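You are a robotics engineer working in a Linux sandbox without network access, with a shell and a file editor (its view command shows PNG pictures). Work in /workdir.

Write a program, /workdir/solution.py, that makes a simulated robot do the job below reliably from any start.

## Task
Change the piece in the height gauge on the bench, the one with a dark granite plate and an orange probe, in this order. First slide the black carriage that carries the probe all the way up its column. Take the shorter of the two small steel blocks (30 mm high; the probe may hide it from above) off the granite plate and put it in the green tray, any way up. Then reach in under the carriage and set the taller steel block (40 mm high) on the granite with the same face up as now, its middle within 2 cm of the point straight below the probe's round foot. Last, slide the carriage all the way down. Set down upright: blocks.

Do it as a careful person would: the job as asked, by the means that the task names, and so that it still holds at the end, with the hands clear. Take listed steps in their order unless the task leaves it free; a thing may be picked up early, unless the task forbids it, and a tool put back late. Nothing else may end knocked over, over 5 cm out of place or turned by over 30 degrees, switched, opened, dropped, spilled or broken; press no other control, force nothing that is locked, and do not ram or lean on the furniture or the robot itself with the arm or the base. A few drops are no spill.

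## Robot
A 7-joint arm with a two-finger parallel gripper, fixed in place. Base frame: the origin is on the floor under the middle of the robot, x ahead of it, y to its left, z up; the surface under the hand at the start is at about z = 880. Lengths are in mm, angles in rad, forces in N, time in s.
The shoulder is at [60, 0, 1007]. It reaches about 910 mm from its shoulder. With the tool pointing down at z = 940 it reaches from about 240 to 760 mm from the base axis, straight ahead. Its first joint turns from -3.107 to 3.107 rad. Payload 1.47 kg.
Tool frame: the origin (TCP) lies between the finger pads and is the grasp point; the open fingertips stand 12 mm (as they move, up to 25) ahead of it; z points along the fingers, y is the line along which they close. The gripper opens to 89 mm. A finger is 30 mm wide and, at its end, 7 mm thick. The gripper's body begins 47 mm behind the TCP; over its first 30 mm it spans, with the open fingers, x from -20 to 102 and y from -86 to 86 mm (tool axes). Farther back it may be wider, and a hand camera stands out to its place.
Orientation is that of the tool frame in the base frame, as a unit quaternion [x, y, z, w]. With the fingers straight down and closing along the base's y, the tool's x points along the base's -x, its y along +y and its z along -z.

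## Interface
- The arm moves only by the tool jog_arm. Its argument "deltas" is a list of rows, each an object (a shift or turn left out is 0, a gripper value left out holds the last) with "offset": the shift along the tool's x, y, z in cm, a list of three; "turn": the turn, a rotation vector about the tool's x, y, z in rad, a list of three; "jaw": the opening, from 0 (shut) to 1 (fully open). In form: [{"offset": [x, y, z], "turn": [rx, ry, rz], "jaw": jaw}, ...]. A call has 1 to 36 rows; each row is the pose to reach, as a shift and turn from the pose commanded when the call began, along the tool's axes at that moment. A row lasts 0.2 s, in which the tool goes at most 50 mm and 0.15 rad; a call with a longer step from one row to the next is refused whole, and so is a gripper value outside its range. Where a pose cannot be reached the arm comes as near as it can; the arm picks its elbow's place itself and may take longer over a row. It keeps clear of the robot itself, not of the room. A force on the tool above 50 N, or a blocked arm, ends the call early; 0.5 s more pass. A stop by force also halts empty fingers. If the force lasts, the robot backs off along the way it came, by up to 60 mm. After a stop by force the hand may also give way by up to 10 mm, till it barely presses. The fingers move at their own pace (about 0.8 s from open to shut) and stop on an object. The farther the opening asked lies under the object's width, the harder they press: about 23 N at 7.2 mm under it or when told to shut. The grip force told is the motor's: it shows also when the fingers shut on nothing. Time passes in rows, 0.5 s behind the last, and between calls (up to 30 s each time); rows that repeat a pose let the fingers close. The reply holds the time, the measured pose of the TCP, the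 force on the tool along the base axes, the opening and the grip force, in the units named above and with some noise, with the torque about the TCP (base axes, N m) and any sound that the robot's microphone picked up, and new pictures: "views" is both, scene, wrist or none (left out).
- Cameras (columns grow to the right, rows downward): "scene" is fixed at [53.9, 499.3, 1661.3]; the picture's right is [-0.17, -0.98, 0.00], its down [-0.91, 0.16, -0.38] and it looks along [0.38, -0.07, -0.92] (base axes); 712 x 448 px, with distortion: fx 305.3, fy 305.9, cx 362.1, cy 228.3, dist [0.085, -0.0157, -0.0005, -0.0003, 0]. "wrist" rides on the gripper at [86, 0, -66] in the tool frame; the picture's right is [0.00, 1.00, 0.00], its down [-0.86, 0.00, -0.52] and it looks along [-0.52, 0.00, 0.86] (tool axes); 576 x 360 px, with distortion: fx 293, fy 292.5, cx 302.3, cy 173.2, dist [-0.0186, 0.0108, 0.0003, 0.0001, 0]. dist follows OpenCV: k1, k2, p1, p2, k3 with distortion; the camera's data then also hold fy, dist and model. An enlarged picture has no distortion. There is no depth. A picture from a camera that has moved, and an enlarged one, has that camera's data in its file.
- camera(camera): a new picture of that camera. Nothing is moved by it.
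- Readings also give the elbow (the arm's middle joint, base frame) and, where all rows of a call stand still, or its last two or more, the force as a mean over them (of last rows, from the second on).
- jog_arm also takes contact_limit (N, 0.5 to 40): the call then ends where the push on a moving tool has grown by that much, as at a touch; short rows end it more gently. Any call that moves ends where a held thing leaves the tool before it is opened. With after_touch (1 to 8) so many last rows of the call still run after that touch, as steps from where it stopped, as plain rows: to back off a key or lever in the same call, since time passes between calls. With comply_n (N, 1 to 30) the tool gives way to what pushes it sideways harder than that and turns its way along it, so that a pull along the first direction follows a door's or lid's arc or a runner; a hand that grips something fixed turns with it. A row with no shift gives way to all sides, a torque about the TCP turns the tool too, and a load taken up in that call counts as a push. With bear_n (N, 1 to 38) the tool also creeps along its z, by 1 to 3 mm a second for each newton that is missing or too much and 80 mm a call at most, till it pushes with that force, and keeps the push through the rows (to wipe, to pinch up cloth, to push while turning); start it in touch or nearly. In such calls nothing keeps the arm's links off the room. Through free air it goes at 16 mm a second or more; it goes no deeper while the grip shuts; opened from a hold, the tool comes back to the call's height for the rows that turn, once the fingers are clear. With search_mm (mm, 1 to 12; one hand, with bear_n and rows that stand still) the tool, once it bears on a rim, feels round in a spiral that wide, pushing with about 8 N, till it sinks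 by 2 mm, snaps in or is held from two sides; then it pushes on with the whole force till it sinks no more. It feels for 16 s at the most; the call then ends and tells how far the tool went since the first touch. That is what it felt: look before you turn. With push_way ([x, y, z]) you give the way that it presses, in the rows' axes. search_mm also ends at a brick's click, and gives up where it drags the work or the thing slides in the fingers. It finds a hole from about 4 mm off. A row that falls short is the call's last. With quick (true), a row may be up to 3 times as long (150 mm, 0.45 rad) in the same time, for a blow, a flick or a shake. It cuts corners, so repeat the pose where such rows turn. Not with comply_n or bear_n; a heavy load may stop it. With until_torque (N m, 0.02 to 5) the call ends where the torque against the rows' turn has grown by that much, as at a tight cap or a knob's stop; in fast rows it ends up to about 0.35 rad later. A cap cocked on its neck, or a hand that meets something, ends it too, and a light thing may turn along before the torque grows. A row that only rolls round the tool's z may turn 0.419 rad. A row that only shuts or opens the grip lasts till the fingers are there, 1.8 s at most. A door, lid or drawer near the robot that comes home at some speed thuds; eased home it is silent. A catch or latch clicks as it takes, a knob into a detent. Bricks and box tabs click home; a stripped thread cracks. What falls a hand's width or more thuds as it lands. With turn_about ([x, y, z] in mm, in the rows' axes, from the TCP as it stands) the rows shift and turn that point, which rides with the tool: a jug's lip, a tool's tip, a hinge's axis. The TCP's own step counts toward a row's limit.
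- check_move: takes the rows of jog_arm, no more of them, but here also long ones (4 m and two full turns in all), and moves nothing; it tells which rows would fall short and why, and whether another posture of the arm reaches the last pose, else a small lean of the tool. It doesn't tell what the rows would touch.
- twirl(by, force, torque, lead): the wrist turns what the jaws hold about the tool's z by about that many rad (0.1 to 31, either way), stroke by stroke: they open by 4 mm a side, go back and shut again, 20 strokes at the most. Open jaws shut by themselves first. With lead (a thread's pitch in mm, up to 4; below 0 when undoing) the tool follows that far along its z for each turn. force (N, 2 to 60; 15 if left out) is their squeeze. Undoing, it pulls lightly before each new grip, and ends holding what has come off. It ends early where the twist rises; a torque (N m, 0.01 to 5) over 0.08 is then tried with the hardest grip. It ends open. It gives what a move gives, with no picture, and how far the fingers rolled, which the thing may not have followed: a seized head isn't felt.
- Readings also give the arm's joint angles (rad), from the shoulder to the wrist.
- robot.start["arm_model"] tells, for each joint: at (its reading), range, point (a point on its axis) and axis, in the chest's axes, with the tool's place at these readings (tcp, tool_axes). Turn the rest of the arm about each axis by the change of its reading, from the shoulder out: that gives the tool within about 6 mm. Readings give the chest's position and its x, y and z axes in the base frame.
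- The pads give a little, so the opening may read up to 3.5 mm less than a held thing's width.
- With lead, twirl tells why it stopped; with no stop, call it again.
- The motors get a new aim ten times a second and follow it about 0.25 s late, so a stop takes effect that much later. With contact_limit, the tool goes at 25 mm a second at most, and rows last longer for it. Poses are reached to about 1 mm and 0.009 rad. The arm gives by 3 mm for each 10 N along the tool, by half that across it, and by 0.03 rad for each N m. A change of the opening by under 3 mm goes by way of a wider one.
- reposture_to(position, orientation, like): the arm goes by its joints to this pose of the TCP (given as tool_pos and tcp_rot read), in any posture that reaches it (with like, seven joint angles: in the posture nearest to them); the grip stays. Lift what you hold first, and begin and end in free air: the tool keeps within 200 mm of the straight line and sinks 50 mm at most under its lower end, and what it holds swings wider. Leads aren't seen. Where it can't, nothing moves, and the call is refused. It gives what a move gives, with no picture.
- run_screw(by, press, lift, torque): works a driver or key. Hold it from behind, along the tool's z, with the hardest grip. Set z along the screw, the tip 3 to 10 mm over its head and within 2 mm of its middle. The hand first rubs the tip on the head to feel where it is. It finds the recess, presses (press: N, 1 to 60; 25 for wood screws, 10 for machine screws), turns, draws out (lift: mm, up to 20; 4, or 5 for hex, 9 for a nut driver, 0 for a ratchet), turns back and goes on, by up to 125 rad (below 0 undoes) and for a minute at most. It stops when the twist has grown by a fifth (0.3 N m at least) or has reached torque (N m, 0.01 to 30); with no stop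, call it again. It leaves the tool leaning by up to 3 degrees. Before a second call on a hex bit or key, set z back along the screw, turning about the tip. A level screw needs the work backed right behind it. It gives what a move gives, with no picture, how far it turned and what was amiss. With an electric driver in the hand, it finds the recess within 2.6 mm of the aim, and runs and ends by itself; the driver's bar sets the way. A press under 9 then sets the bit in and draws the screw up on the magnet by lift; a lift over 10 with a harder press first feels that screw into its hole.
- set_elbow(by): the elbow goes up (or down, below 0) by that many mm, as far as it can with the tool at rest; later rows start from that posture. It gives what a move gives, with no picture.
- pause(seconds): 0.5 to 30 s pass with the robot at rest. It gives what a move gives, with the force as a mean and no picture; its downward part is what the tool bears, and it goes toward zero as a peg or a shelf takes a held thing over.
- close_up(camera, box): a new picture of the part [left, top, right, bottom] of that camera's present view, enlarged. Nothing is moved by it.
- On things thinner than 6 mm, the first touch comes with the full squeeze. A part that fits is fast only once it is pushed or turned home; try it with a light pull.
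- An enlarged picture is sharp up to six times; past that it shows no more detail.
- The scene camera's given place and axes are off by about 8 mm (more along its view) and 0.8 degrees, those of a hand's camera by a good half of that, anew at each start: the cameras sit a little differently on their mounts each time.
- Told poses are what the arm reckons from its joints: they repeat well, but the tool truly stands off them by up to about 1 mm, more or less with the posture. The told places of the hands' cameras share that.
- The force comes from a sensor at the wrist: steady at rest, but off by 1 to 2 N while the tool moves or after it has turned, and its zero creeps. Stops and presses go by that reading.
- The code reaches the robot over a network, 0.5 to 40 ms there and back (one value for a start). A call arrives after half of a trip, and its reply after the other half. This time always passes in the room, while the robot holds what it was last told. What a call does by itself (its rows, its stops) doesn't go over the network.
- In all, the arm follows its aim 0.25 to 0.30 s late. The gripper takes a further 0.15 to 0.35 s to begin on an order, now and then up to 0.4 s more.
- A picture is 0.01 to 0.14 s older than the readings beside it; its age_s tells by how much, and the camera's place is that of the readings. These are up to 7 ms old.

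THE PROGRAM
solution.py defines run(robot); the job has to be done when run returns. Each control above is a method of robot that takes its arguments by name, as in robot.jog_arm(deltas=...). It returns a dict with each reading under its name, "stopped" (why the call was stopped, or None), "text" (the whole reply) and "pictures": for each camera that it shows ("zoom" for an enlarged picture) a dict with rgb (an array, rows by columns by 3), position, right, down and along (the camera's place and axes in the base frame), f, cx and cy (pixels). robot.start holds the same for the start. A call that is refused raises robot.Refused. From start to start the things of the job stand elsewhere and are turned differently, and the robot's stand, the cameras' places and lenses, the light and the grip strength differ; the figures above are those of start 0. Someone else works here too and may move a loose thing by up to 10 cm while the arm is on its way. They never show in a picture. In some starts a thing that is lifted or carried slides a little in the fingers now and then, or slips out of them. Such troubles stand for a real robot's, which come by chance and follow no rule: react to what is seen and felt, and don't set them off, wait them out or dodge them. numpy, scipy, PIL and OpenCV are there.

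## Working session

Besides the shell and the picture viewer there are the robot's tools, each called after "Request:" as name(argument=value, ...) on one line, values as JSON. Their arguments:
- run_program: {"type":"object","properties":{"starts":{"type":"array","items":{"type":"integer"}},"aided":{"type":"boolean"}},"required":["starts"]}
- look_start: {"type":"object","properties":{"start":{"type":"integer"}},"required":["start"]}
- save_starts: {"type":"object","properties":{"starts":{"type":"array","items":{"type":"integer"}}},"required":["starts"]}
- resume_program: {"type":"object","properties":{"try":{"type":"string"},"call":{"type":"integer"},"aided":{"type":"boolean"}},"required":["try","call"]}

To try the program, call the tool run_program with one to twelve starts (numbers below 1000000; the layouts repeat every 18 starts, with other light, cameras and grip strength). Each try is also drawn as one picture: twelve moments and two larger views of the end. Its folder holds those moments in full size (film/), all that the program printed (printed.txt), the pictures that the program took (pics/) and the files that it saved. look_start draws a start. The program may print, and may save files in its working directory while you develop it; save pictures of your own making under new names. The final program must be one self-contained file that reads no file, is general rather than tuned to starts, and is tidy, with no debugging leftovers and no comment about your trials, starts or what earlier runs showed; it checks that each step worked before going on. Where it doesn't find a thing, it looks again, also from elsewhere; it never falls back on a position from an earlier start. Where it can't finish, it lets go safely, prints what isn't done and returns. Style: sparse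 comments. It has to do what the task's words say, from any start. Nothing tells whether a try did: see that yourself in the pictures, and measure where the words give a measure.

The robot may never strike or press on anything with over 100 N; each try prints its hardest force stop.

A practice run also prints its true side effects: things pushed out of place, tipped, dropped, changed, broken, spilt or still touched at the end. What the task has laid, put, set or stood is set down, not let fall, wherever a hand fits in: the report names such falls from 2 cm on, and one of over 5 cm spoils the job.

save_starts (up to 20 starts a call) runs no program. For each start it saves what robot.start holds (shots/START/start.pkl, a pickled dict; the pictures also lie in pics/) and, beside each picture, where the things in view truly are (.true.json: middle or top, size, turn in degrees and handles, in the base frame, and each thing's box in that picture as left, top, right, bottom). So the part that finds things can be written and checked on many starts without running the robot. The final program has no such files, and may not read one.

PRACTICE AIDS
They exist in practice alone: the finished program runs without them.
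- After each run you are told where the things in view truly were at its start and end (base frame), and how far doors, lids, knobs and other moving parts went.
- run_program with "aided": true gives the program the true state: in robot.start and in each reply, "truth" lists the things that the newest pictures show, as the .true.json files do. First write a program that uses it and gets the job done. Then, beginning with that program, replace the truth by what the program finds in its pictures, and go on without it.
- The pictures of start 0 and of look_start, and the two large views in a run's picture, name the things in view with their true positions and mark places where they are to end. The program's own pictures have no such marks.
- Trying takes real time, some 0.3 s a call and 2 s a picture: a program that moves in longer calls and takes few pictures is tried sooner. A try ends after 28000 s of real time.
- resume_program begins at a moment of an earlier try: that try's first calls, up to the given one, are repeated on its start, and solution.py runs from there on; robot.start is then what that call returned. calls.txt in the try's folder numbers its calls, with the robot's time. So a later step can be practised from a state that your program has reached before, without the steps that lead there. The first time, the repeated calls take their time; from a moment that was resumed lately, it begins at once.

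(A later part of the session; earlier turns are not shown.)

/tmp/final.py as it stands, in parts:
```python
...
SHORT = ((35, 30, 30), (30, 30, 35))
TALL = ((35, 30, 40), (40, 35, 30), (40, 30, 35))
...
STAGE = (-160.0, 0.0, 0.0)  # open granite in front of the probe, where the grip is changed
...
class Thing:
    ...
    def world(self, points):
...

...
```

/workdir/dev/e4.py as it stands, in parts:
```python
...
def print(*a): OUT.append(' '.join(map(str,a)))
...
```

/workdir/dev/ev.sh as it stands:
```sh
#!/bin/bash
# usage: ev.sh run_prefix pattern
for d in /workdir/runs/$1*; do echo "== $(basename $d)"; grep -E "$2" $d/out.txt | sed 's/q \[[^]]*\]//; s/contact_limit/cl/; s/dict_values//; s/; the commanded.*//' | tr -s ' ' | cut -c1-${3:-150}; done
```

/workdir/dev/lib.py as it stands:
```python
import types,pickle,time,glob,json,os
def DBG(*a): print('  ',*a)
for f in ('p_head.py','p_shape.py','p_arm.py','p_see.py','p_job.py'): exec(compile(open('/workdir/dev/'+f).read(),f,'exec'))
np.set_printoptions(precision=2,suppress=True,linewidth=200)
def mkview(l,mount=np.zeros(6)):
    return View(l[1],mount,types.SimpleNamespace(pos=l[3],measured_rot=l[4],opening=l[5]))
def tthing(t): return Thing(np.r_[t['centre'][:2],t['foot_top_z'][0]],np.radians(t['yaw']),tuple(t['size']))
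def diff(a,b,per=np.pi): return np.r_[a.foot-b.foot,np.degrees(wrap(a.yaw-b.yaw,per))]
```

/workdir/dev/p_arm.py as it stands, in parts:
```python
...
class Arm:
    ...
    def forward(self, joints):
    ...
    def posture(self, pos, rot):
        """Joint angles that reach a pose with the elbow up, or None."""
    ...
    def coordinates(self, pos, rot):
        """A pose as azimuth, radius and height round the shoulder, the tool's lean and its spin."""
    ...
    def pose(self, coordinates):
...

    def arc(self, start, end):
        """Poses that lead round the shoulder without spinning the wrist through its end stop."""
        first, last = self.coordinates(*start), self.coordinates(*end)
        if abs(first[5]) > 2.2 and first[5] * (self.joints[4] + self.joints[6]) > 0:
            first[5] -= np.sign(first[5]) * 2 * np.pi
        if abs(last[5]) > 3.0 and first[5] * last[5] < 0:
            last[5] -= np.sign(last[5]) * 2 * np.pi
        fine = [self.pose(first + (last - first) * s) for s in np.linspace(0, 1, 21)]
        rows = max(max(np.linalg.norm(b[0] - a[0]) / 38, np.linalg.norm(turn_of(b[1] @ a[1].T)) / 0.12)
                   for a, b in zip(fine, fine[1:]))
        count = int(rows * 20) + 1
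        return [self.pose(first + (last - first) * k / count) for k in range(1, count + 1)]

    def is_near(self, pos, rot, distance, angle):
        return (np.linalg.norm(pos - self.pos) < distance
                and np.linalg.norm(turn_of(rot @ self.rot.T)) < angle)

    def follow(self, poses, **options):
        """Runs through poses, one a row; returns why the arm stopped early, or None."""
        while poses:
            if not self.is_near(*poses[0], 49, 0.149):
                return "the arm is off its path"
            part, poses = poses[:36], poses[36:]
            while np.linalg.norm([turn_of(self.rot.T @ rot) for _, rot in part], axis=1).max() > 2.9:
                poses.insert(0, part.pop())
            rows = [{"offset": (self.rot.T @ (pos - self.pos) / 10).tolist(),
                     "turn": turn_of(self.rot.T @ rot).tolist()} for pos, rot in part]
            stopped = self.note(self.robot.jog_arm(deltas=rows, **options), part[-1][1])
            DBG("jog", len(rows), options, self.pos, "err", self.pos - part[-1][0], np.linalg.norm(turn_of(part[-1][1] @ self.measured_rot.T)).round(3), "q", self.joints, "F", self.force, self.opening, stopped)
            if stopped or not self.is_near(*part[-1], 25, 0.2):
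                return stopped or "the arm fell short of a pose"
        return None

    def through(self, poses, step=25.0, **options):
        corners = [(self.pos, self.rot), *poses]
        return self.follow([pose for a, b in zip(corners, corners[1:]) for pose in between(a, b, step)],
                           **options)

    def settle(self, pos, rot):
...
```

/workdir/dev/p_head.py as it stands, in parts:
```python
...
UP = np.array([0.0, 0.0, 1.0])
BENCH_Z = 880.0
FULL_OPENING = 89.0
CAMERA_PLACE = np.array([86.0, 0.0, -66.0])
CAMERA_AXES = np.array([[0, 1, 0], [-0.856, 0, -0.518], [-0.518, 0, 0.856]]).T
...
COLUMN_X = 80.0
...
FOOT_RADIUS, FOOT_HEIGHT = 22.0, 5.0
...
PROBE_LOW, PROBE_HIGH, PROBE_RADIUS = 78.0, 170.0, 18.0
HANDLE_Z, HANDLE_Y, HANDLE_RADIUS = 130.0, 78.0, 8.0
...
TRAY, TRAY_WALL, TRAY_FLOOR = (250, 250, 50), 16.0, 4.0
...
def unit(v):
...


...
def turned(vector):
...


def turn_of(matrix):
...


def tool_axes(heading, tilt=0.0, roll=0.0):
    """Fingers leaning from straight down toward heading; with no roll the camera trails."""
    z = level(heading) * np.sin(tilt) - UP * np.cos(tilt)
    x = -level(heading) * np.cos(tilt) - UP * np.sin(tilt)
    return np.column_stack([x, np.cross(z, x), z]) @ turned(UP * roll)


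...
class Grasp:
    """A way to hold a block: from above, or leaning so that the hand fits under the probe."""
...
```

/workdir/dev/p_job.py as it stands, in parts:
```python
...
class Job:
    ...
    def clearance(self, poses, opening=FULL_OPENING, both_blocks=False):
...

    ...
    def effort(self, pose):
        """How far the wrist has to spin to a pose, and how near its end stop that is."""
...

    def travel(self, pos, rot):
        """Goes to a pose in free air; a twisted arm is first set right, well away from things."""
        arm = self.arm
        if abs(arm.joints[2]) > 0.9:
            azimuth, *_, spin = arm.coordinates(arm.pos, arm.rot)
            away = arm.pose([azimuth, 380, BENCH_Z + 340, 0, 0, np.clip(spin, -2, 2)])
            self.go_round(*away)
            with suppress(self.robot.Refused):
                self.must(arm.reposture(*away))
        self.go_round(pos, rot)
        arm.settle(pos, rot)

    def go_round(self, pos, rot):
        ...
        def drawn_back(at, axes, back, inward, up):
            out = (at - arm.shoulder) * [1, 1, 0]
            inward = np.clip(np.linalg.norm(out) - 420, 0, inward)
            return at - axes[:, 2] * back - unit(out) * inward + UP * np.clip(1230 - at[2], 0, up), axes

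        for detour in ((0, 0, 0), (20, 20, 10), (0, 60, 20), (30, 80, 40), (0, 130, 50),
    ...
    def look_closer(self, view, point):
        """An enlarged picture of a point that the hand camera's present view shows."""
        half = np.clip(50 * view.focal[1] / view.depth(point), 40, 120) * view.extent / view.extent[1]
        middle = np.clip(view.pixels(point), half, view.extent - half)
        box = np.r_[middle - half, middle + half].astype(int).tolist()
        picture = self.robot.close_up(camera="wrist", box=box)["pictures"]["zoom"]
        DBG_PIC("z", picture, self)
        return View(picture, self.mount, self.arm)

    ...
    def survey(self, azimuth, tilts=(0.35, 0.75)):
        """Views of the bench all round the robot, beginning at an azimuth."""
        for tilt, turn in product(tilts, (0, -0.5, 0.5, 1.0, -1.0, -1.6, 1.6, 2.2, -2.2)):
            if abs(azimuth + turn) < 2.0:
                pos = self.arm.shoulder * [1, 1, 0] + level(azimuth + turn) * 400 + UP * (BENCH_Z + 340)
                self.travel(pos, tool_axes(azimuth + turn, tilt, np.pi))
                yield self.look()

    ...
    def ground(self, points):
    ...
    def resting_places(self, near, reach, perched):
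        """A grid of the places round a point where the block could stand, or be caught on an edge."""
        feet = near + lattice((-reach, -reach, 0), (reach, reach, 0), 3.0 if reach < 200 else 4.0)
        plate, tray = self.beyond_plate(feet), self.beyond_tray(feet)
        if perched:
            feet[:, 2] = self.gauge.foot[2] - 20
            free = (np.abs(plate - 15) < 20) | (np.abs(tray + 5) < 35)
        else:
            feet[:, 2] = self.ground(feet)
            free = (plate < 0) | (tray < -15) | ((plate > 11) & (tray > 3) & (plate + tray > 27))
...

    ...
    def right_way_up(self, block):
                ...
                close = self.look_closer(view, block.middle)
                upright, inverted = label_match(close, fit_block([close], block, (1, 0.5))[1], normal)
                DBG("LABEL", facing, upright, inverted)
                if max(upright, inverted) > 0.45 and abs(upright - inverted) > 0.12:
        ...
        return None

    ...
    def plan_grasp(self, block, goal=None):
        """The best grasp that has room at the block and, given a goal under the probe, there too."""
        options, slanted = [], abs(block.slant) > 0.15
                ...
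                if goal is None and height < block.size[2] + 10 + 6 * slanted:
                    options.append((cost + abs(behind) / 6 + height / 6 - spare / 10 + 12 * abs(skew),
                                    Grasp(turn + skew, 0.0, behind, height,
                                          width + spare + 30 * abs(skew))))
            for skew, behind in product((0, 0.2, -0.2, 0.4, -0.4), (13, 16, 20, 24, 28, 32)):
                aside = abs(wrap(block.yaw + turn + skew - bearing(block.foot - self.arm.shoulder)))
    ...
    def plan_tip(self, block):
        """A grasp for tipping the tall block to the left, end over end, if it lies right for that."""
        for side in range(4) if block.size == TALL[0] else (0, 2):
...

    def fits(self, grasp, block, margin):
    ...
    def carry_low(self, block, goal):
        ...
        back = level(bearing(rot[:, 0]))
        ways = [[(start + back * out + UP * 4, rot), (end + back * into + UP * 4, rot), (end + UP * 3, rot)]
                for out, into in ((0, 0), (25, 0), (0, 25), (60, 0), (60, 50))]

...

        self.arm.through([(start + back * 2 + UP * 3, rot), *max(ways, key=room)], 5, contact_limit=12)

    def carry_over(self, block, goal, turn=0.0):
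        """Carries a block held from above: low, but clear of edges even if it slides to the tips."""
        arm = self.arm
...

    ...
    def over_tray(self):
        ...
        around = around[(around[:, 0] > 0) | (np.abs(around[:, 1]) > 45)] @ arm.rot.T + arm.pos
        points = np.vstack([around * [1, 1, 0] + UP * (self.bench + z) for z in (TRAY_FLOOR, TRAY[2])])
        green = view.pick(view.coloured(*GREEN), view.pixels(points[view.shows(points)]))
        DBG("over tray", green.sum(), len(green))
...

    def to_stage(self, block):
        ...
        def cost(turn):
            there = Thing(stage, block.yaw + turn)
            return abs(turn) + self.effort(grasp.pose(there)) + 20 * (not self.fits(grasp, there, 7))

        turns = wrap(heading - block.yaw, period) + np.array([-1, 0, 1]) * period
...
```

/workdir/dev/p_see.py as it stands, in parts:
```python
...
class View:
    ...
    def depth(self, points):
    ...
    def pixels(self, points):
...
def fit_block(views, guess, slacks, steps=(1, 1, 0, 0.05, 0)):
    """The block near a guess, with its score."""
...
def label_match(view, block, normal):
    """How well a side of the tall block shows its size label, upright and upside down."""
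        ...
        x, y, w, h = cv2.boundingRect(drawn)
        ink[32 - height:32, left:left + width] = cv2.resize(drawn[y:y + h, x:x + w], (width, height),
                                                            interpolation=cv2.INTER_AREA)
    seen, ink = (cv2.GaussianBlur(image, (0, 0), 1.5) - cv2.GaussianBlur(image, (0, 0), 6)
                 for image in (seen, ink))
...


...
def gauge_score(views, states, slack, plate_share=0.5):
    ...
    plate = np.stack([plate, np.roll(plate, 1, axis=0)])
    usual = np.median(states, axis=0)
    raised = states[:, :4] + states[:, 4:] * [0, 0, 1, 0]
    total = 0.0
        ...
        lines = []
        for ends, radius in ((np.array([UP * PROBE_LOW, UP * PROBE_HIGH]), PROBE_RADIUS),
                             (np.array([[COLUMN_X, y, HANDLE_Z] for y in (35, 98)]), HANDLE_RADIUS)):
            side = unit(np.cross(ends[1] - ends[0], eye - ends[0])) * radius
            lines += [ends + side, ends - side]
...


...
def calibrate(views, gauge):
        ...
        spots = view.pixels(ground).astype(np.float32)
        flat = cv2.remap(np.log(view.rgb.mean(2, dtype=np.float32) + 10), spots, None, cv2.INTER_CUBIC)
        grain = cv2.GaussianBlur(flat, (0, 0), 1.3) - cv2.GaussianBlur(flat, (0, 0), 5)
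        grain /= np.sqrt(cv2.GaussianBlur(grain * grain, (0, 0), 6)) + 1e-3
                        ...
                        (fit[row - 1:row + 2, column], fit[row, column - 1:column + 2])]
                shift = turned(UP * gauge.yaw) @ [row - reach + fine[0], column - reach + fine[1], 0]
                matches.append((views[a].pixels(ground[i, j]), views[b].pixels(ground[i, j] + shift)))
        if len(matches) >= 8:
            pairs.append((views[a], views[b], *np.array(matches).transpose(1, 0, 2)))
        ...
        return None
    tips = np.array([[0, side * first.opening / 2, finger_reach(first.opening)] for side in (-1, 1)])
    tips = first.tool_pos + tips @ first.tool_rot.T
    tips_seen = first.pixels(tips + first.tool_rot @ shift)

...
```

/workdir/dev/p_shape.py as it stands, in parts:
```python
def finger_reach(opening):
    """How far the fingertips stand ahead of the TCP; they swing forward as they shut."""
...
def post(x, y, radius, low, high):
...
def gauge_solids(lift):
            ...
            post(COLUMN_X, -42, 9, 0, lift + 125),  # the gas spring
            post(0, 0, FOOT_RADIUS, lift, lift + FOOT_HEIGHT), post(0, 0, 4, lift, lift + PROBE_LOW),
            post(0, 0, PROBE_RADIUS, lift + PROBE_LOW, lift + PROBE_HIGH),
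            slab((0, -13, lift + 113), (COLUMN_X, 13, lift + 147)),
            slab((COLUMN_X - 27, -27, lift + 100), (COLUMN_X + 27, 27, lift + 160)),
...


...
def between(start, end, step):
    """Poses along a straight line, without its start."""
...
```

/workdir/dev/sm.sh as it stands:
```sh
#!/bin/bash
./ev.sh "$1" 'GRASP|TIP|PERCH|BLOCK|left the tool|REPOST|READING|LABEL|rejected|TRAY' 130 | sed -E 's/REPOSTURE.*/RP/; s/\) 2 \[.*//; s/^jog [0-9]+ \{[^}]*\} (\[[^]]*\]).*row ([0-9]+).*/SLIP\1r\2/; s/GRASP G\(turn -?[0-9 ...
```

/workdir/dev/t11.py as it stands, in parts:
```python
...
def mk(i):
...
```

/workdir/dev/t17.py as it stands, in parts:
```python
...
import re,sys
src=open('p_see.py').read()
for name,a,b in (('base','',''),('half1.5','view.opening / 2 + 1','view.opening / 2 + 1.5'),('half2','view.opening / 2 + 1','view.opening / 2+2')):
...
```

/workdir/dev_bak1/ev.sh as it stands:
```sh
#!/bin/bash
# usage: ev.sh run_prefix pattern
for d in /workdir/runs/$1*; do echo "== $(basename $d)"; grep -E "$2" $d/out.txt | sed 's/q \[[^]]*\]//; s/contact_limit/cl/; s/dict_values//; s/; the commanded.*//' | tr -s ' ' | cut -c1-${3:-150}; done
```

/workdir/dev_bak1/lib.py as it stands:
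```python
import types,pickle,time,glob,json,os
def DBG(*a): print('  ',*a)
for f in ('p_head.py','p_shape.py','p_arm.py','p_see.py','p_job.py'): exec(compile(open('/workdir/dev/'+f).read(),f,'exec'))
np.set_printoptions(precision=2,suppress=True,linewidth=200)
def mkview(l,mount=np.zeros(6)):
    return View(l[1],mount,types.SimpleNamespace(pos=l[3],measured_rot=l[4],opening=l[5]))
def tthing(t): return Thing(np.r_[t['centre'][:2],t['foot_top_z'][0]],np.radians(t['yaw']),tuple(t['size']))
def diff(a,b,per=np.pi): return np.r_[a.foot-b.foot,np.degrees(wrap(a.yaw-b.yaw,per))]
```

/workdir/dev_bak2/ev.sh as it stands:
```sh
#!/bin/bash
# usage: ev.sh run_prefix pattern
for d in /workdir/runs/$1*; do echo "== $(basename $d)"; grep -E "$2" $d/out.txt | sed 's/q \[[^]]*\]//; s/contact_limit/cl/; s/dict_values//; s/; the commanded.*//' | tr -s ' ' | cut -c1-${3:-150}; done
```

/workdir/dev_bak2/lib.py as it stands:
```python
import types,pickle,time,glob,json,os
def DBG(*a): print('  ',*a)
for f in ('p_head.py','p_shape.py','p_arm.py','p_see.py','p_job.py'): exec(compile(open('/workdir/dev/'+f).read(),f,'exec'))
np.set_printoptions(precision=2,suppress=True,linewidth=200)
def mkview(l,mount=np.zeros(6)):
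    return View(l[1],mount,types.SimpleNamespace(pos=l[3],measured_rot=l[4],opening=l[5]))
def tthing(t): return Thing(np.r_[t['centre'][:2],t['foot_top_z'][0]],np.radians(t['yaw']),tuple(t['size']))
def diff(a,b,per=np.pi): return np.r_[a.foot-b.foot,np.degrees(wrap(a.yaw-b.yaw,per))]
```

```bash
cd /workdir && rm -rf dev_bak3 && cp -r dev dev_bak3 && cd dev && python3 - <<'E'
def sub(f,pairs):
    s=open(f).read()
    for a,b in pairs:
        assert s.count(a)==1,(f,a,s.count(a))
        s=s.replace(a,b)
    open(f,'w').write(s)
sub('p_head.py',[('''def tool_axes(''','''def apart(pose, other):
    """The distance and the angle between two poses."""
    return np.linalg.norm([pose[0] - other[0], turn_of(pose[1] @ other[1].T)], axis=1)


def tool_axes('''),
('BENCH_Z = 880.0\n','BENCH_Z = 880.0\nCLEAR_Z = BENCH_Z + 340\n')])
sub('p_shape.py',[('''            post(0, 0, FOOT_RADIUS, lift, lift + FOOT_HEIGHT), post(0, 0, 4, lift, lift + PROBE_LOW),
''','''            post(0, 0, FOOT_RADIUS, lift, lift + FOOT_HEIGHT),
            post(0, 0, 4, lift, lift + PROBE_LOW),
''')])
sub('p_arm.py',[('''        rows = max(max(np.linalg.norm(b[0] - a[0]) / 38, np.linalg.norm(turn_of(b[1] @ a[1].T)) / 0.12)
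                   for a, b in zip(fine, fine[1:]))
''','''        rows = np.max([apart(a, b) / [38, 0.12] for a, b in zip(fine, fine[1:])])
'''),
('''        return (np.linalg.norm(pos - self.pos) < distance
                and np.linalg.norm(turn_of(rot @ self.rot.T)) < angle)
''','''        return all(apart((pos, rot), (self.pos, self.rot)) < [distance, angle])
'''),
('''while np.linalg.norm([turn_of(self.rot.T @ rot) for _, rot in part], axis=1).max() > 2.9:''',
 '''while not all(self.is_near(*pose, np.inf, 2.9) for pose in part):'''),
('''        return self.follow([pose for a, b in zip(corners, corners[1:]) for pose in between(a, b, step)],
                           **options)
''','''        path = [pose for a, b in zip(corners, corners[1:]) for pose in between(a, b, step)]
        return self.follow(path, **options)
''')])
sub('p_job.py',[
('''            return at - axes[:, 2] * back - unit(out) * inward + UP * np.clip(1230 - at[2], 0, up), axes
''','''            up = np.clip(CLEAR_Z + 10 - at[2], 0, up)
            return at - axes[:, 2] * back - unit(out) * inward + UP * up, axes
'''),
('''        half = np.clip(50 * view.focal[1] / view.depth(point), 40, 120) * view.extent / view.extent[1]
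''','''        shape = view.extent / view.extent[1]
        half = np.clip(50 * view.focal[1] / view.depth(point), 40, 120) * shape
'''),
('UP * (BENCH_Z + 340)','UP * CLEAR_Z'),('380, BENCH_Z + 340,','380, CLEAR_Z,'),
('A grid of the places round a point where the block could stand, or be caught on an edge.','A grid of places round a point where the block could stand, or perch on an edge.'),
('''                upright, inverted = label_match(close, fit_block([close], block, (1, 0.5))[1], normal)
''','''                _, seen = fit_block([close], block, (1, 0.5))
                upright, inverted = label_match(close, seen, normal)
'''),
('The best grasp that has room at the block and, given a goal under the probe, there too.','The best grasp with room at the block and, given a goal under the probe, there too.'),
('''                    options.append((cost + abs(behind) / 6 + height / 6 - spare / 10 + 12 * abs(skew),
                                    Grasp(turn + skew, 0.0, behind, height,
                                          width + spare + 30 * abs(skew))))
''','''                    extra = (abs(behind) + height) / 6 - spare / 10 + 12 * abs(skew)
                    opening = width + spare + 30 * abs(skew)
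                    options.append((cost + extra, Grasp(turn + skew, 0.0, behind, height, opening)))
'''),
('A grasp for tipping the tall block to the left, end over end, if it lies right for that.','A grasp for tipping the tall block to the left, end over end, if it lies that way.'),
('''        ways = [[(start + back * out + UP * 4, rot), (end + back * into + UP * 4, rot), (end + UP * 3, rot)]
''','''        ways = [[(pos + UP * 4, rot) for pos in (start + back * out, end + back * into, end - UP)]
'''),
('''        self.arm.through([(start + back * 2 + UP * 3, rot), *max(ways, key=room)], 5, contact_limit=12)
''','''        lifted = (start + back * 2 + UP * 3, rot)
        self.arm.through([lifted, *max(ways, key=room)], 5, contact_limit=12)
'''),
('Carries a block held from above: low, but clear of edges even if it slides to the tips.','Carries a block held from above: low, but clear of rims even if it slides to the tips.'),
('''        points = np.vstack([around * [1, 1, 0] + UP * (self.bench + z) for z in (TRAY_FLOOR, TRAY[2])])
''','''        around[:, 2] = self.bench
        points = np.vstack([around + UP * TRAY_FLOOR, around + UP * TRAY[2]])
'''),
('''            return abs(turn) + self.effort(grasp.pose(there)) + 20 * (not self.fits(grasp, there, 7))
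''','''            return not self.fits(grasp, there, 7), abs(turn) + self.effort(grasp.pose(there))
''')])
sub('p_see.py',[
('''        ink[32 - height:32, left:left + width] = cv2.resize(drawn[y:y + h, x:x + w], (width, height),
                                                            interpolation=cv2.INTER_AREA)
''','''        ink[32 - height:32, left:left + width] = cv2.resize(
            drawn[y:y + h, x:x + w], (width, height), interpolation=cv2.INTER_AREA)
'''),
('''        for ends, radius in ((np.array([UP * PROBE_LOW, UP * PROBE_HIGH]), PROBE_RADIUS),
                             (np.array([[COLUMN_X, y, HANDLE_Z] for y in (35, 98)]), HANDLE_RADIUS)):
''','''        for ends, radius in rods:
'''),
('''    usual = np.median(states, axis=0)
''','''    rods = ((np.array([UP * PROBE_LOW, UP * PROBE_HIGH]), PROBE_RADIUS),
            (np.array([[COLUMN_X, y, HANDLE_Z] for y in (35, 98)]), HANDLE_RADIUS))
    usual = np.median(states, axis=0)
'''),
('''        flat = cv2.remap(np.log(view.rgb.mean(2, dtype=np.float32) + 10), spots, None, cv2.INTER_CUBIC)
''','''        shade = np.log(view.rgb.mean(2, dtype=np.float32) + 10)
        flat = cv2.remap(shade, spots, None, cv2.INTER_CUBIC)
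'''),
('''                shift = turned(UP * gauge.yaw) @ [row - reach + fine[0], column - reach + fine[1], 0]
                matches.append((views[a].pixels(ground[i, j]), views[b].pixels(ground[i, j] + shift)))
''','''                shift = [row - reach + fine[0], column - reach + fine[1], 0]
                twin = ground[i, j] + turned(UP * gauge.yaw) @ shift
                matches.append((views[a].pixels(ground[i, j]), views[b].pixels(twin)))
'''),
('''    tips = np.array([[0, side * first.opening / 2, finger_reach(first.opening)] for side in (-1, 1)])
''','''    tips = np.array([[0, y * first.opening, finger_reach(first.opening)] for y in (-0.5, 0.5)])
''')])
E
for f in p_*.py; do awk -v f=$f 'length>100 && $0 !~ /^ *DBG/ {print f":"FNR":"$0}' $f; done; python3 build.py final && grep -c DBG ../solution.py; python3 -c "import ast;ast.parse(open('/workdir/solution.py').read())"; python3 build.py; python3 -c "
from t11 import *
J,G,s,t=mk(0); a=J.arm; p=a.arc((a.pos,a.rot),a.pose([1,400,1100,0,0,0])); print(len(p),a.is_near(*p[0],49,.149),a.is_near(*p[3],49,.149))"
```

```text
0
18 True False
```

Request:
run_program(starts=[3600,3601,3602,3607,3608,3610,3613,3615])

```text
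start 3600: the program ran to its end; ended at 278 s after 186 calls; force stops 0; side effects: none; picture: runs/016_start3600/film.png
truly, at the start (base frame, mm): probe carriage middle [593.0, 596.0, 1107.0], slid to 40.0 (shut 0.0, open 90.0); setting block middle [570.0, 555.0, 945.0], turned 32.0 degrees; parts tray middle [177.0, 389.0, 905.0], turned -45.0 degrees; setting block middle [373.0, 270.0, 900.0], turned 147.0 degrees; probe spot top [551.0, 552.0, 930.0], turned -45.0 degrees
truly, at the end (base frame, mm): probe carriage middle [593.0, 596.0, 1057.0], slid to 90.0 (shut 0.0, open 90.0); setting block middle [181.0, 391.0, 899.0], turned 31.0 degrees; parts tray middle [177.0, 389.0, 905.0], turned -45.0 degrees; setting block middle [550.0, 552.0, 950.0], turned 113.0 degrees; probe spot top [551.0, 552.0, 930.0], turned -45.0 degrees; probe plunger middle [551.0, 552.0, 992.0], slid to 40.0 (shut 0.0, open 60.0); right swing clamp of pallet twenty-three middle [491.0, 841.0, 1134.0], turned to 0.0 degrees (shut 0.0, open 95.0); calibration pallet middle [250.0, 710.0, 953.0], turned -45.0 degrees; zero button middle [786.0, 553.0, 985.0], slid to -0.0 (shut 0.0, open 3.0); parts brush middle [643.0, 813.0, 897.0], turned 43.0 degrees; fixture pallet middle [478.0, 938.0, 1065.0], turned -45.0 degrees; cast housing middle [497.0, 957.0, 1102.0], turned -27.0 degrees; rubber stamp middle [764.0, 382.0, 919.0], turned -45.0 degrees
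truly, parts that move: probe carriage slides from 0 (shut) to 90 (open) mm: 40 at the start, -0 to 90 on the way, 90 at the end; probe plunger slides from 0 (shut) to 60 (open) mm: -0 at the start, -0 to 40 on the way, 40 at the end; right swing clamp of pallet twenty-three turns from 0 (shut) to 95 (open) degrees: 0 at the start, 0 to 0 on the way, 0 at the end; zero button slides from 0 (shut) to 3 (open) mm: -0 at the start, -0 to -0 on the way, -0 at the end; spray bottle trigger turns from 0 (shut) to 20 (open) degrees: -0 at the start, -0 to -0 on the way, -0 at the end
Done: short block in the tray, tall block under the probe, carriage down.

start 3601: the program ran to its end; ended at 411 s after 279 calls; force stops 0; side effects: none; picture: runs/016_start3601/film.png
truly, at the start (base frame, mm): probe carriage middle [522.0, 596.0, 1107.0], slid to 40.0 (shut 0.0, open 90.0); setting block middle [481.0, 552.0, 945.0], turned -45.0 degrees; parts tray middle [181.0, 335.0, 905.0], turned -135.0 degrees; setting block middle [317.0, 52.0, 900.0], turned 5.0 degrees; probe spot top [481.0, 552.0, 930.0], turned -45.0 degrees; probe plunger middle [481.0, 552.0, 1002.0], slid to -0.0 (shut 0.0, open 60.0)
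truly, at the end (base frame, mm): probe carriage middle [522.0, 596.0, 1057.0], slid to 90.0 (shut 0.0, open 90.0); setting block middle [178.0, 335.0, 899.0], turned -23.0 degrees; parts tray middle [181.0, 335.0, 905.0], turned -135.0 degrees; setting block middle [475.0, 549.0, 950.0], turned 29.0 degrees; probe spot top [481.0, 552.0, 930.0], turned -45.0 degrees; probe plunger middle [481.0, 552.0, 992.0], slid to 40.0 (shut 0.0, open 60.0); right swing clamp of pallet twenty-three middle [420.0, 841.0, 1134.0], turned to 0.0 degrees (shut 0.0, open 95.0); calibration pallet middle [179.0, 710.0, 953.0], turned -45.0 degrees; zero button middle [715.0, 553.0, 985.0], slid to -0.0 (shut 0.0, open 3.0); parts brush middle [572.0, 813.0, 897.0], turned 43.0 degrees; fixture pallet middle [407.0, 938.0, 1065.0], turned -45.0 degrees; cast housing middle [426.0, 957.0, 1102.0], turned -27.0 degrees; rubber stamp middle [693.0, 382.0, 919.0], turned -45.0 degrees
truly, parts that move: probe carriage slides from 0 (shut) to 90 (open) mm: 40 at the start, -0 to 90 on the way, 90 at the end; probe plunger slides from 0 (shut) to 60 (open) mm: -0 at the start, -0 to 40 on the way, 40 at the end; zero button slides from 0 (shut) to 3 (open) mm: -0 at the start, -0 to -0 on the way, -0 at the end; right swing clamp of pallet twenty-three turns from 0 (shut) to 95 (open) degrees: 0 at the start, 0 to 0 on the way, 0 at the end; spray bottle trigger turns from 0 (shut) to 20 (open) degrees: -0 at the start, -0 to -0 on the way, -0 at the end; left swing clamp of pallet twenty-three turns from 0 (shut) to 95 (open) degrees: 0 at the start, 0 to 0 on the way, 0 at the end
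Done: short block in the tray, tall block under the probe, carriage down.

start 3602: the program ran to its end; ended at 287 s after 185 calls; force stops 0; side effects: none; picture: runs/016_start3602/film.png
truly, at the start (base frame, mm): probe carriage middle [596.0, -522.0, 1107.0], slid to 40.0 (shut 0.0, open 90.0); setting block middle [552.0, -481.0, 945.0], turned -135.0 degrees; parts tray middle [341.0, -144.0, 905.0], turned -48.0 degrees; setting block middle [149.0, -267.0, 900.0], turned -60.0 degrees; probe spot top [552.0, -481.0, 930.0], turned -135.0 degrees
truly, at the end (base frame, mm): probe carriage middle [596.0, -522.0, 1057.0], slid to 90.0 (shut 0.0, open 90.0); setting block middle [342.0, -139.0, 899.0], turned -136.0 degrees; parts tray middle [341.0, -144.0, 905.0], turned -48.0 degrees; setting block middle [550.0, -474.0, 950.0], turned -70.0 degrees; probe spot top [552.0, -481.0, 930.0], turned -135.0 degrees; probe plunger middle [552.0, -481.0, 992.0], slid to 40.0 (shut 0.0, open 60.0); right swing clamp of pallet twenty-three middle [841.0, -420.0, 1134.0], turned to 0.0 degrees (shut 0.0, open 95.0); calibration pallet middle [710.0, -179.0, 953.0], turned -135.0 degrees; parts brush middle [813.0, -573.0, 897.0], turned -47.0 degrees; fixture pallet middle [938.0, -407.0, 1065.0], turned -135.0 degrees; cast housing middle [957.0, -426.0, 1102.0], turned -117.0 degrees; rubber stamp middle [382.0, -693.0, 919.0], turned -135.0 degrees
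truly, parts that move: probe carriage slides from 0 (shut) to 90 (open) mm: 40 at the start, -0 to 90 on the way, 90 at the end; probe plunger slides from 0 (shut) to 60 (open) mm: -0 at the start, -0 to 40 on the way, 40 at the end; right swing clamp of pallet twenty-three turns from 0 (shut) to 95 (open) degrees: 0 at the start, 0 to 0 on the way, 0 at the end; left swing clamp of pallet twenty-three turns from 0 (shut) to 95 (open) degrees: 0 at the start, 0 to 0 on the way, 0 at the end; zero button slides from 0 (shut) to 3 (open) mm: -0 at the start, -0 to -0 on the way, -0 at the end; spray bottle trigger turns from 0 (shut) to 20 (open) degrees: -0 at the start, -0 to -0 on the way, -0 at the end
Done: short block in the tray, tall block under the probe, carriage down.

start 3607: the program ran to its end; ended at 267 s after 167 calls; force stops 0; side effects: none; picture: runs/016_start3607/film.png
truly, at the start (base frame, mm): probe carriage middle [526.0, -664.0, 1107.0], slid to 40.0 (shut 0.0, open 90.0); setting block middle [485.0, -641.0, 945.0], turned -62.0 degrees; parts tray middle [318.0, -247.0, 905.0], turned -135.0 degrees; setting block middle [125.0, -595.0, 900.0], turned -28.0 degrees; probe spot top [481.0, -622.0, 930.0], turned -135.0 degrees
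truly, at the end (base frame, mm): probe carriage middle [526.0, -664.0, 1057.0], slid to 90.0 (shut 0.0, open 90.0); setting block middle [319.0, -241.0, 899.0], turned -62.0 degrees; parts tray middle [318.0, -247.0, 905.0], turned -135.0 degrees; setting block middle [482.0, -621.0, 950.0], turned 5.0 degrees; probe spot top [481.0, -622.0, 930.0], turned -135.0 degrees; probe plunger middle [481.0, -622.0, 992.0], slid to 40.0 (shut 0.0, open 60.0); right swing clamp of pallet twenty-three middle [771.0, -561.0, 1134.0], turned to 0.0 degrees (shut 0.0, open 95.0); calibration pallet middle [639.0, -321.0, 953.0], turned -135.0 degrees; parts brush middle [743.0, -714.0, 897.0], turned -47.0 degrees; fixture pallet middle [867.0, -549.0, 1065.0], turned -135.0 degrees; cast housing middle [886.0, -568.0, 1102.0], turned -117.0 degrees; rubber stamp middle [311.0, -834.0, 919.0], turned -135.0 degrees
truly, parts that move: probe carriage slides from 0 (shut) to 90 (open) mm: 40 at the start, -0 to 90 on the way, 90 at the end; probe plunger slides from 0 (shut) to 60 (open) mm: -0 at the start, -0 to 40 on the way, 40 at the end; right swing clamp of pallet twenty-three turns from 0 (shut) to 95 (open) degrees: 0 at the start, 0 to 0 on the way, 0 at the end; zero button slides from 0 (shut) to 3 (open) mm: -0 at the start, -0 to -0 on the way, -0 at the end; left swing clamp of pallet twenty-three turns from 0 (shut) to 95 (open) degrees: 0 at the start, 0 to 0 on the way, 0 at the end; spray bottle trigger turns from 0 (shut) to 20 (open) degrees: -0 at the start, -0 to -0 on the way, -0 at the end
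Done: short block in the tray, tall block under the probe, carriage down.

start 3608: the program ran to its end; ended at 340 s after 225 calls; force stops 0; side effects: none; picture: runs/016_start3608/film.png
truly, at the start (base frame, mm): probe carriage middle [522.0, 596.0, 1107.0], slid to 40.0 (shut 0.0, open 90.0); setting block middle [481.0, 552.0, 945.0], turned -45.0 degrees; parts tray middle [106.0, 389.0, 905.0], turned -45.0 degrees; setting block middle [434.0, 150.0, 900.0], turned 45.0 degrees
truly, at the end (base frame, mm): probe carriage middle [522.0, 596.0, 1057.0], slid to 90.0 (shut 0.0, open 90.0); setting block middle [108.0, 391.0, 899.0], turned -44.0 degrees; parts tray middle [106.0, 389.0, 905.0], turned -45.0 degrees; setting block middle [476.0, 548.0, 950.0], turned 51.0 degrees; probe spot top [481.0, 552.0, 930.0], turned -45.0 degrees; probe plunger middle [481.0, 552.0, 992.0], slid to 40.0 (shut 0.0, open 60.0); right swing clamp of pallet twenty-three middle [420.0, 841.0, 1134.0], turned to 0.0 degrees (shut 0.0, open 95.0); calibration pallet middle [179.0, 710.0, 953.0], turned -45.0 degrees; zero button middle [715.0, 553.0, 985.0], slid to -0.0 (shut 0.0, open 3.0); parts brush middle [572.0, 813.0, 897.0], turned 43.0 degrees; fixture pallet middle [407.0, 938.0, 1065.0], turned -45.0 degrees; rubber stamp middle [693.0, 382.0, 919.0], turned -45.0 degrees; cast housing middle [426.0, 957.0, 1102.0], turned -27.0 degrees
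truly, parts that move: probe carriage slides from 0 (shut) to 90 (open) mm: 40 at the start, -0 to 90 on the way, 90 at the end; probe plunger slides from 0 (shut) to 60 (open) mm: -0 at the start, -0 to 40 on the way, 40 at the end; right swing clamp of pallet twenty-three turns from 0 (shut) to 95 (open) degrees: 0 at the start, 0 to 0 on the way, 0 at the end; zero button slides from 0 (shut) to 3 (open) mm: -0 at the start, -0 to -0 on the way, -0 at the end; spray bottle trigger turns from 0 (shut) to 20 (open) degrees: -0 at the start, -0 to -0 on the way, -0 at the end
Done: short block in the tray, tall block under the probe, carriage down.

start 3610: the program ran to its end; ended at 255 s after 164 calls; force stops 0; side effects: none; picture: runs/016_start3610/film.png
truly, at the start (base frame, mm): probe carriage middle [664.0, 526.0, 1107.0], slid to 40.0 (shut 0.0, open 90.0); setting block middle [639.0, 480.0, 945.0], turned 23.0 degrees; parts tray middle [247.0, 318.0, 905.0], turned -45.0 degrees; setting block middle [459.0, 284.0, 900.0], turned 180.0 degrees; probe spot top [622.0, 481.0, 930.0], turned -45.0 degrees
truly, at the end (base frame, mm): probe carriage middle [664.0, 526.0, 1057.0], slid to 90.0 (shut 0.0, open 90.0); setting block middle [246.0, 316.0, 899.0], turned 23.0 degrees; parts tray middle [247.0, 318.0, 905.0], turned -45.0 degrees; setting block middle [620.0, 482.0, 950.0], turned -167.0 degrees; probe spot top [622.0, 481.0, 930.0], turned -45.0 degrees; probe plunger middle [622.0, 481.0, 992.0], slid to 40.0 (shut 0.0, open 60.0); right swing clamp of pallet twenty-three middle [561.0, 771.0, 1134.0], turned to 0.0 degrees (shut 0.0, open 95.0); calibration pallet middle [320.0, 639.0, 953.0], turned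 -45.0 degrees; zero button middle [856.0, 482.0, 985.0], slid to -0.0 (shut 0.0, open 3.0); parts brush middle [714.0, 743.0, 897.0], turned 43.0 degrees; fixture pallet middle [549.0, 867.0, 1065.0], turned -45.0 degrees; cast housing middle [567.0, 886.0, 1102.0], turned -27.0 degrees; rubber stamp middle [834.0, 311.0, 919.0], turned -45.0 degrees
truly, parts that move: probe carriage slides from 0 (shut) to 90 (open) mm: 40 at the start, -0 to 90 on the way, 90 at the end; probe plunger slides from 0 (shut) to 60 (open) mm: -0 at the start, -0 to 40 on the way, 40 at the end; right swing clamp of pallet twenty-three turns from 0 (shut) to 95 (open) degrees: 0 at the start, 0 to 0 on the way, 0 at the end; zero button slides from 0 (shut) to 3 (open) mm: -0 at the start, -0 to -0 on the way, -0 at the end; spray bottle trigger turns from 0 (shut) to 20 (open) degrees: -0 at the start, -0 to -0 on the way, -0 at the end; left swing clamp of pallet twenty-three turns from 0 (shut) to 95 (open) degrees: 0 at the start, 0 to 0 on the way, 0 at the end
Done: short block in the tray, tall block under the probe, carriage down.

start 3613: the program ran to its end; ended at 112 s after 72 calls; force stops 0; side effects: comparator carriage was not taken as far as it goes; picture: runs/016_start3613/film.png
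truly, at the start (base frame, mm): probe carriage middle [593.0, 526.0, 1107.0], slid to 40.0 (shut 0.0, open 90.0); setting block middle [567.0, 475.0, 945.0], turned -155.0 degrees; parts tray middle [177.0, 318.0, 905.0], turned -45.0 degrees; setting block middle [332.0, 132.0, 900.0], turned 136.0 degrees; probe spot top [551.0, 481.0, 930.0], turned -45.0 degrees
truly, at the end (base frame, mm): probe carriage middle [593.0, 526.0, 1147.0], slid to 0.0 (shut 0.0, open 90.0); setting block middle [437.0, 369.0, 945.0], turned -156.0 degrees; parts tray middle [177.0, 318.0, 905.0], turned -45.0 degrees; setting block middle [332.0, 132.0, 900.0], turned 136.0 degrees; probe spot top [551.0, 481.0, 930.0], turned -45.0 degrees; probe plunger middle [551.0, 481.0, 1042.0], slid to -0.0 (shut 0.0, open 60.0); calibration pallet middle [250.0, 639.0, 953.0], turned -45.0 degrees; route card middle [633.0, 131.0, 880.0], turned -42.0 degrees; rubber stamp middle [764.0, 311.0, 919.0], turned -45.0 degrees; zero button middle [786.0, 482.0, 985.0], slid to -0.0 (shut 0.0, open 3.0)
truly, parts that move: probe carriage slides from 0 (shut) to 90 (open) mm: 40 at the start, -0 to 40.2 on the way, 0 at the end; probe plunger slides from 0 (shut) to 60 (open) mm: -0 at the start, -0 to -0 on the way, -0 at the end; right swing clamp of pallet twenty-three turns from 0 (shut) to 95 (open) degrees: 0 at the start, 0 to 0 on the way, 0 at the end; zero button slides from 0 (shut) to 3 (open) mm: -0 at the start, -0 to -0 on the way, -0 at the end; spray bottle trigger turns from 0 (shut) to 20 (open) degrees: -0 at the start, -0 to -0 on the way, -0 at the end; left swing clamp of pallet twenty-three turns from 0 (shut) to 95 (open) degrees: 0 at the start, 0 to 0 on the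 way, 0 at the end
Could not put the short block in the tray: a move ended early (the arm fell short of a pose)
Could not put the short block in the tray: a move ended early (the arm fell short of a pose)
Could not put the short block in the tray: a move ended early (the arm fell short of a pose)
Not done: put the short block in the tray; set the tall block under the probe; slide the carriage down

start 3615: the program ran to its end; ended at 290 s after 189 calls; force stops 0; side effects: none; picture: runs/016_start3615/film.png
truly, at the start (base frame, mm): probe carriage middle [841.0, 102.0, 1107.0], slid to 40.0 (shut 0.0, open 90.0); setting block middle [776.0, 108.0, 945.0], turned -9.0 degrees; parts tray middle [361.0, 195.0, 905.0], turned 2.0 degrees; setting block middle [342.0, -209.0, 900.0], turned -135.0 degrees; probe spot top [780.0, 100.0, 930.0], turned -90.0 degrees
truly, at the end (base frame, mm): probe carriage middle [841.0, 102.0, 1057.0], slid to 90.0 (shut 0.0, open 90.0); setting block middle [355.0, 199.0, 899.0], turned -9.0 degrees; parts tray middle [361.0, 195.0, 905.0], turned 2.0 degrees; setting block middle [779.0, 101.0, 950.0], turned -106.0 degrees; probe spot top [780.0, 100.0, 930.0], turned -90.0 degrees; probe plunger middle [780.0, 100.0, 992.0], slid to 40.0 (shut 0.0, open 60.0); calibration pallet middle [678.0, 425.0, 953.0], turned -90.0 degrees; zero button middle [946.0, -65.0, 985.0], slid to -0.0 (shut 0.0, open 3.0); parts brush middle [1030.0, 220.0, 897.0], turned -2.0 degrees; fixture pallet middle [1001.0, 425.0, 1065.0], turned -90.0 degrees; rubber stamp middle [810.0, -170.0, 919.0], turned -90.0 degrees
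truly, parts that move: probe carriage slides from 0 (shut) to 90 (open) mm: 40 at the start, -0 to 90 on the way, 90 at the end; probe plunger slides from 0 (shut) to 60 (open) mm: -0 at the start, -0 to 40 on the way, 40 at the end; zero button slides from 0 (shut) to 3 (open) mm: -0 at the start, -0 to -0 on the way, -0 at the end; spray bottle trigger turns from 0 (shut) to 20 (open) degrees: -0 at the start, -0 to -0 on the way, -0 at the end; right swing clamp of pallet twenty-three turns from 0 (shut) to 95 (open) degrees: 0 at the start, 0 to 0 on the way, 0 at the end
Done: short block in the tray, tall block under the probe, carriage down.
```

```bash
cd /workdir/dev && sed -n '/STEP put the short/,$p' ../runs/016_start3613/out.txt | grep -v '^pic' | sed 's/ F \[.*//' | tr -s ' ' | cut -c1-160 | tail -32; ./sm.sh 016_start3601; ./sm.sh 016_start3608; ./sm.sh 016_start3602; echo; ./ev.sh 016 "contact_limit': 10" 140 | sed 's/.*F //; s/: the.*//' | tr '\n' ' '
```

```text
STEP put the short block in the tray
travel (0, 0, 0) 18
jog 7 {} [ 473.5 503. 1087.2] err [-0.39 -0.43 -0.63] 0.00 q [ 1.37 0.5 -0.64 1.19 0.14 1.27 -1.55]
candidate 0.75 T(567.9 475.4 930.5 27d 35x30x30)
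travel (30, 80, 40) 18
jog 28 {} [ 490.1 361.9 1162.7] err [-0.06 -0.6 -0.15] 0.00 q [ 1.6 0.14 -0.99 1.47 0.14 1.3 1.08]
jog 7 {} [ 566.3 409. 1095.6] err [-1.09 0.79 0.57] 0.00 q [ 1.28 0.52 -0.89 1.25 0.48 1.26 1.25]
jog 1 {} [ 567.1 408.3 1095.7] err [-0.29 0.09 0.67] 0.00 q [ 1.27 0.52 -0.89 1.25 0.48 1.26 1.25]
BLOCK 0.95 T(567.4 476.3 930.5 204d 35x30x30) 2 [0.95, 0.46, 0.31, 0.55, 0.48]
GRASP G(turn 180 tilt 42 b20 h33 o54) 7.00
travel (0, 60, 20) 18
jog 27 {} [ 467.2 386.7 1081.1] err [ 0.93 0.91 -1.57] 0.01 q [ 1.71 -0.14 -0.85 2.02 -0.46 0.74 -0.84]
jog 17 {} [ 476.6 435.1 1043.9] err [ 0.46 -0.3 0.44] 0.01 q [ 1.89 0.05 -1.04 2.06 -0.6 0.45 -2.23]
CONFIRM 0.45 0.90 [2.23 1.27 0. ] 0.76
grip 54 54.10 [ 476.4 435.1 1043.9] [ 0.5 -0.3 0.1]
jog 4 {} [504.3 446.9 978.1] err [-0.01 -0.89 -0.36] 0.00 q [ 1.7 0.3 -0.93 2.08 -0.29 0.2 -2.43]
CONFIRM 0.25 0.85 [0.73 0.12 0.63] 0.00
jog 14 {'contact_limit': 6} [550.1 468.6 963.9] err [0.25 0.19 0.44] 0.01 q [ 1.41 0.44 -0.68 1.91 -0.13 0.2 -2.57]
grip 0 29.90 [549.9 468.5 964. ] [ 0.2 -0.4 0. ]
jog 36 {'contact_limit': 12} [420.2 361.6 965.9] err [-0.23 0.83 -0.56] 0.00 q [ 2.99 0.28 -2.21 2.52 -0.47 0.12 -2.27]
jog 8 {'contact_limit': 5} [420.3 361.2 964.2] err [ 0.1 -0.4 7.74] 0.01 q [ 2.98 0.28 -2.2 2.52 -0.48 0.11 -2.26]
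grip 54 53.60 [420.3 361.2 964.1] [-0.2 0.2 0.1]
jog 8 {} [371.5 340.7 984.4] err [ 24.08 12.5 -59.7 ] 0.01 q [ 3.06 0.65 -2.08 2.63 0.61 0.25 -3.04]
grip 89.00 88.30 [371.4 340.8 984.4] [ 0. -0.2 0.1]
STEP put the short block in the tray
candidate 0.81 T(444.4 372.2 930.5 22d 35x30x30)
travel (0, 0, 0) 18
jog 9 {} [371.1 340.7 984.9] err [ 54.76 60.16 -235.1 ] 1.02 q [ 3.06 0.65 -2.09 2.63 0.6 0.26 -3.04]
STEP put the short block in the tray
candidate 0.77 T(444.1 371.9 930.5 22d 35x30x30)
travel (0, 0, 0) 18
jog 9 {} [371. 340. 986.4] err [ 54.54 59.57 -233.6 ] 1.02 q [ 3.07 0.65 -2.09 2.63 0.6 0.26 -3.04]

== 016_start3601|TRAY 0.78 177 334 880 135d|B0.83 316 53 880 184d T|B0.89 479 552 930 135d S|g42 b13|B0.94 366 440 930 136d S|g0 b0|rej|B0.90 402 528 930 134d S|g0 b4|SLIP[342 491 993.6]r8|TRAY 0.58 176 336 880 135d|B0.91 401 528 930 135d S|g0 b4|SLIP[285 454. 994.4]r9|TRAY 0.57 176 336 880 135d|rej|rej|rej|B0.87 435 536 930 156d S|g42 b13|B0.94 366 439 930 156d S|g0 b0|B0.95 177 336 884 157d S|B0.94 316 52 880 5d T|g0 b0|B0.95 349 432 930 29d T|g42 b13|B0.93 474 549 930 29d T|READING 38.50|
== 016_start3608|TRAY 0.79 107 390 879 45d|B0.94 433 150 879 226d T|B0.94 479 551 929 135d S|g42 b13|B0.91 419 581 929 136d S|g42 b13|B0.98 366 438 929 136d S|g0 b0|B0.99 107 390 883 135d S|B0.96 433 149 879 45d T|g0 b0|SLIP[435 213 988.4]r10|B0.97 434 209 879 221d T|g0 b0|B1.00 369 439 929 51d T|LABEL 0.45 0.81 0.45|g42 b16|B0.96 369 439 929 51d T|g42 b13|RP|B0.97 475 546 929 52d T|READING 39.00|
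== 016_start3602|TRAY 0.55 343 -138 879 42d|B0.97 150 -266 879 119d T|B0.95 553 -479 929 45d S|g42 b13|RP|B0.95 441 -365 929 45d S|g0 b0|B0.96 343 -138 883 44d S|B0.99 150 -266 879 119d T|g0 b0|B0.94 70 -316 879 123d T|g0 b0|B1.00 440 -366 929 110d T|g42 b13|B0.97 552 -474 929 110d T|READING 39.00|
== 016_start3600 [-1. -0.8 -4.3] 17.60 stopped in row 20 [-0.7 -0.6 0.7] 17.60 stopped in row 26 == 016_start3601 [-0.8 -1.5 -5.2] 17.60 stopped in row 18 [-0.7 -0.8 0.3] 17.60 stopped in row 24 == 016_start3602 [-0.7 3.1 -7.4] 17.70 stopped in row 19 [0. 0.2 2.1] 17.70 stopped in row 24 == 016_start3607 [ 1.8 -2.9 -4.6] 17.60 stopped in row 19 [-0.2 0.6 0.2] 17.60 stopped in row 26 == 016_start3608 [ 1. 0.6 -5.5] 17.60 stopped in row 20 [ 0.5 -0.1 2. ] 17.60 stopped in row 25 == 016_start3610 [ 0.2 -0.1 -0.2] 17.60 stopped in row 22 [ 1.1 -0.9 0.3] 17.60 stopped in row 26 == 016_start3613 [ 0. -0.4 -1.1] 17.70 stopped in row 22 == 016_start3615 [-0.2 -0.1 -1.6] 17.50 stopped in row 22 [-0.5 0.1 0.4] 17.50 stopped in row 26 
```

```bash
cd /workdir/dev && sed -n '44,64p' ../runs/016_start3613/calls.txt | cut -c1-100; cat > ../solution.py <<'E'
def run(robot):
    print(robot.start["joint angles"], robot.start["elbow"], robot.start["tool_pos"])
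    for _ in range(3):
        try:
            r = robot.set_elbow(by=100)
            print(r["time"], r["joint angles"], r["elbow"], r["tool_pos"], r["stopped"])
        except robot.Refused as e:
            print("refused", e)
E
python3 - <<'E'
from t11 import *
J,G,s,t=mk(13); a=J.arm; J.places={SHORT:G.world(STAGE),TALL:t.foot}
q=np.array([3.06,0.65,-2.08,2.63,0.61,0.25,-3.04]); p=a.forward(q)[:2]; c=a.coordinates(*p); print(p[0],c)
for sp in (2,0):
    away=a.pose([c[0],380,1220,0,0,sp]); g=a.posture(*away); print(g)
    for x in np.linspace(q,g,9): print(a.forward(x)[0],round(J.clearance([a.forward(x)[:2]],both_blocks=True)))
E
```

```text
44 67.0 s jog_arm
45 67.8 s jog_arm
46 68.8 s pause
47 68.9 s camera
48 68.9 s close_up
49 77.4 s jog_arm
50 81.5 s jog_arm
51 82.6 s pause
52 82.6 s camera
53 82.6 s close_up
54 84.2 s jog_arm
55 85.7 s jog_arm
56 86.8 s pause
57 86.8 s camera
58 90.2 s jog_arm
59 91.9 s jog_arm
60 99.9 s jog_arm
61 101.5 s jog_arm
62 103.0 s jog_arm
63 104.8 s jog_arm
64 106.6 s jog_arm
[371.53 341.82 986.24] [  0.83 462.4  986.24  -0.29  -0.68   2.73]
[ 0.81 -0.2   0.01  1.52  0.    1.83 -2.  ]
[371.53 341.82 986.24] 37
[364.81 356.62 921.01] -23
[347.71 368.36 879.28] -43
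[329.41 381.44 872.43] -26
[319.66 392.43 902.54] -14
[321.71 392.42 963.82] 19
[ 329.73  373.37 1045.51] 98
[ 331.83  333.8  1134.96] 161
[ 316.01  280.85 1219.97] 231
[ 0.83 -0.2  -0.    1.52 -0.    1.83  0.  ]
[371.53 341.82 986.24] 37
[364.59 356.88 921.4 ] -17
[347.41 368.78 879.95] -47
[329.07 381.86 873.16] -47
[319.23 392.76 903.09] -39
[321.15 392.72 964.05] 18
[ 329.15  373.7  1045.43] 63
[ 331.44  334.12 1134.76] 143
[ 315.99  280.87 1219.94] 208
```

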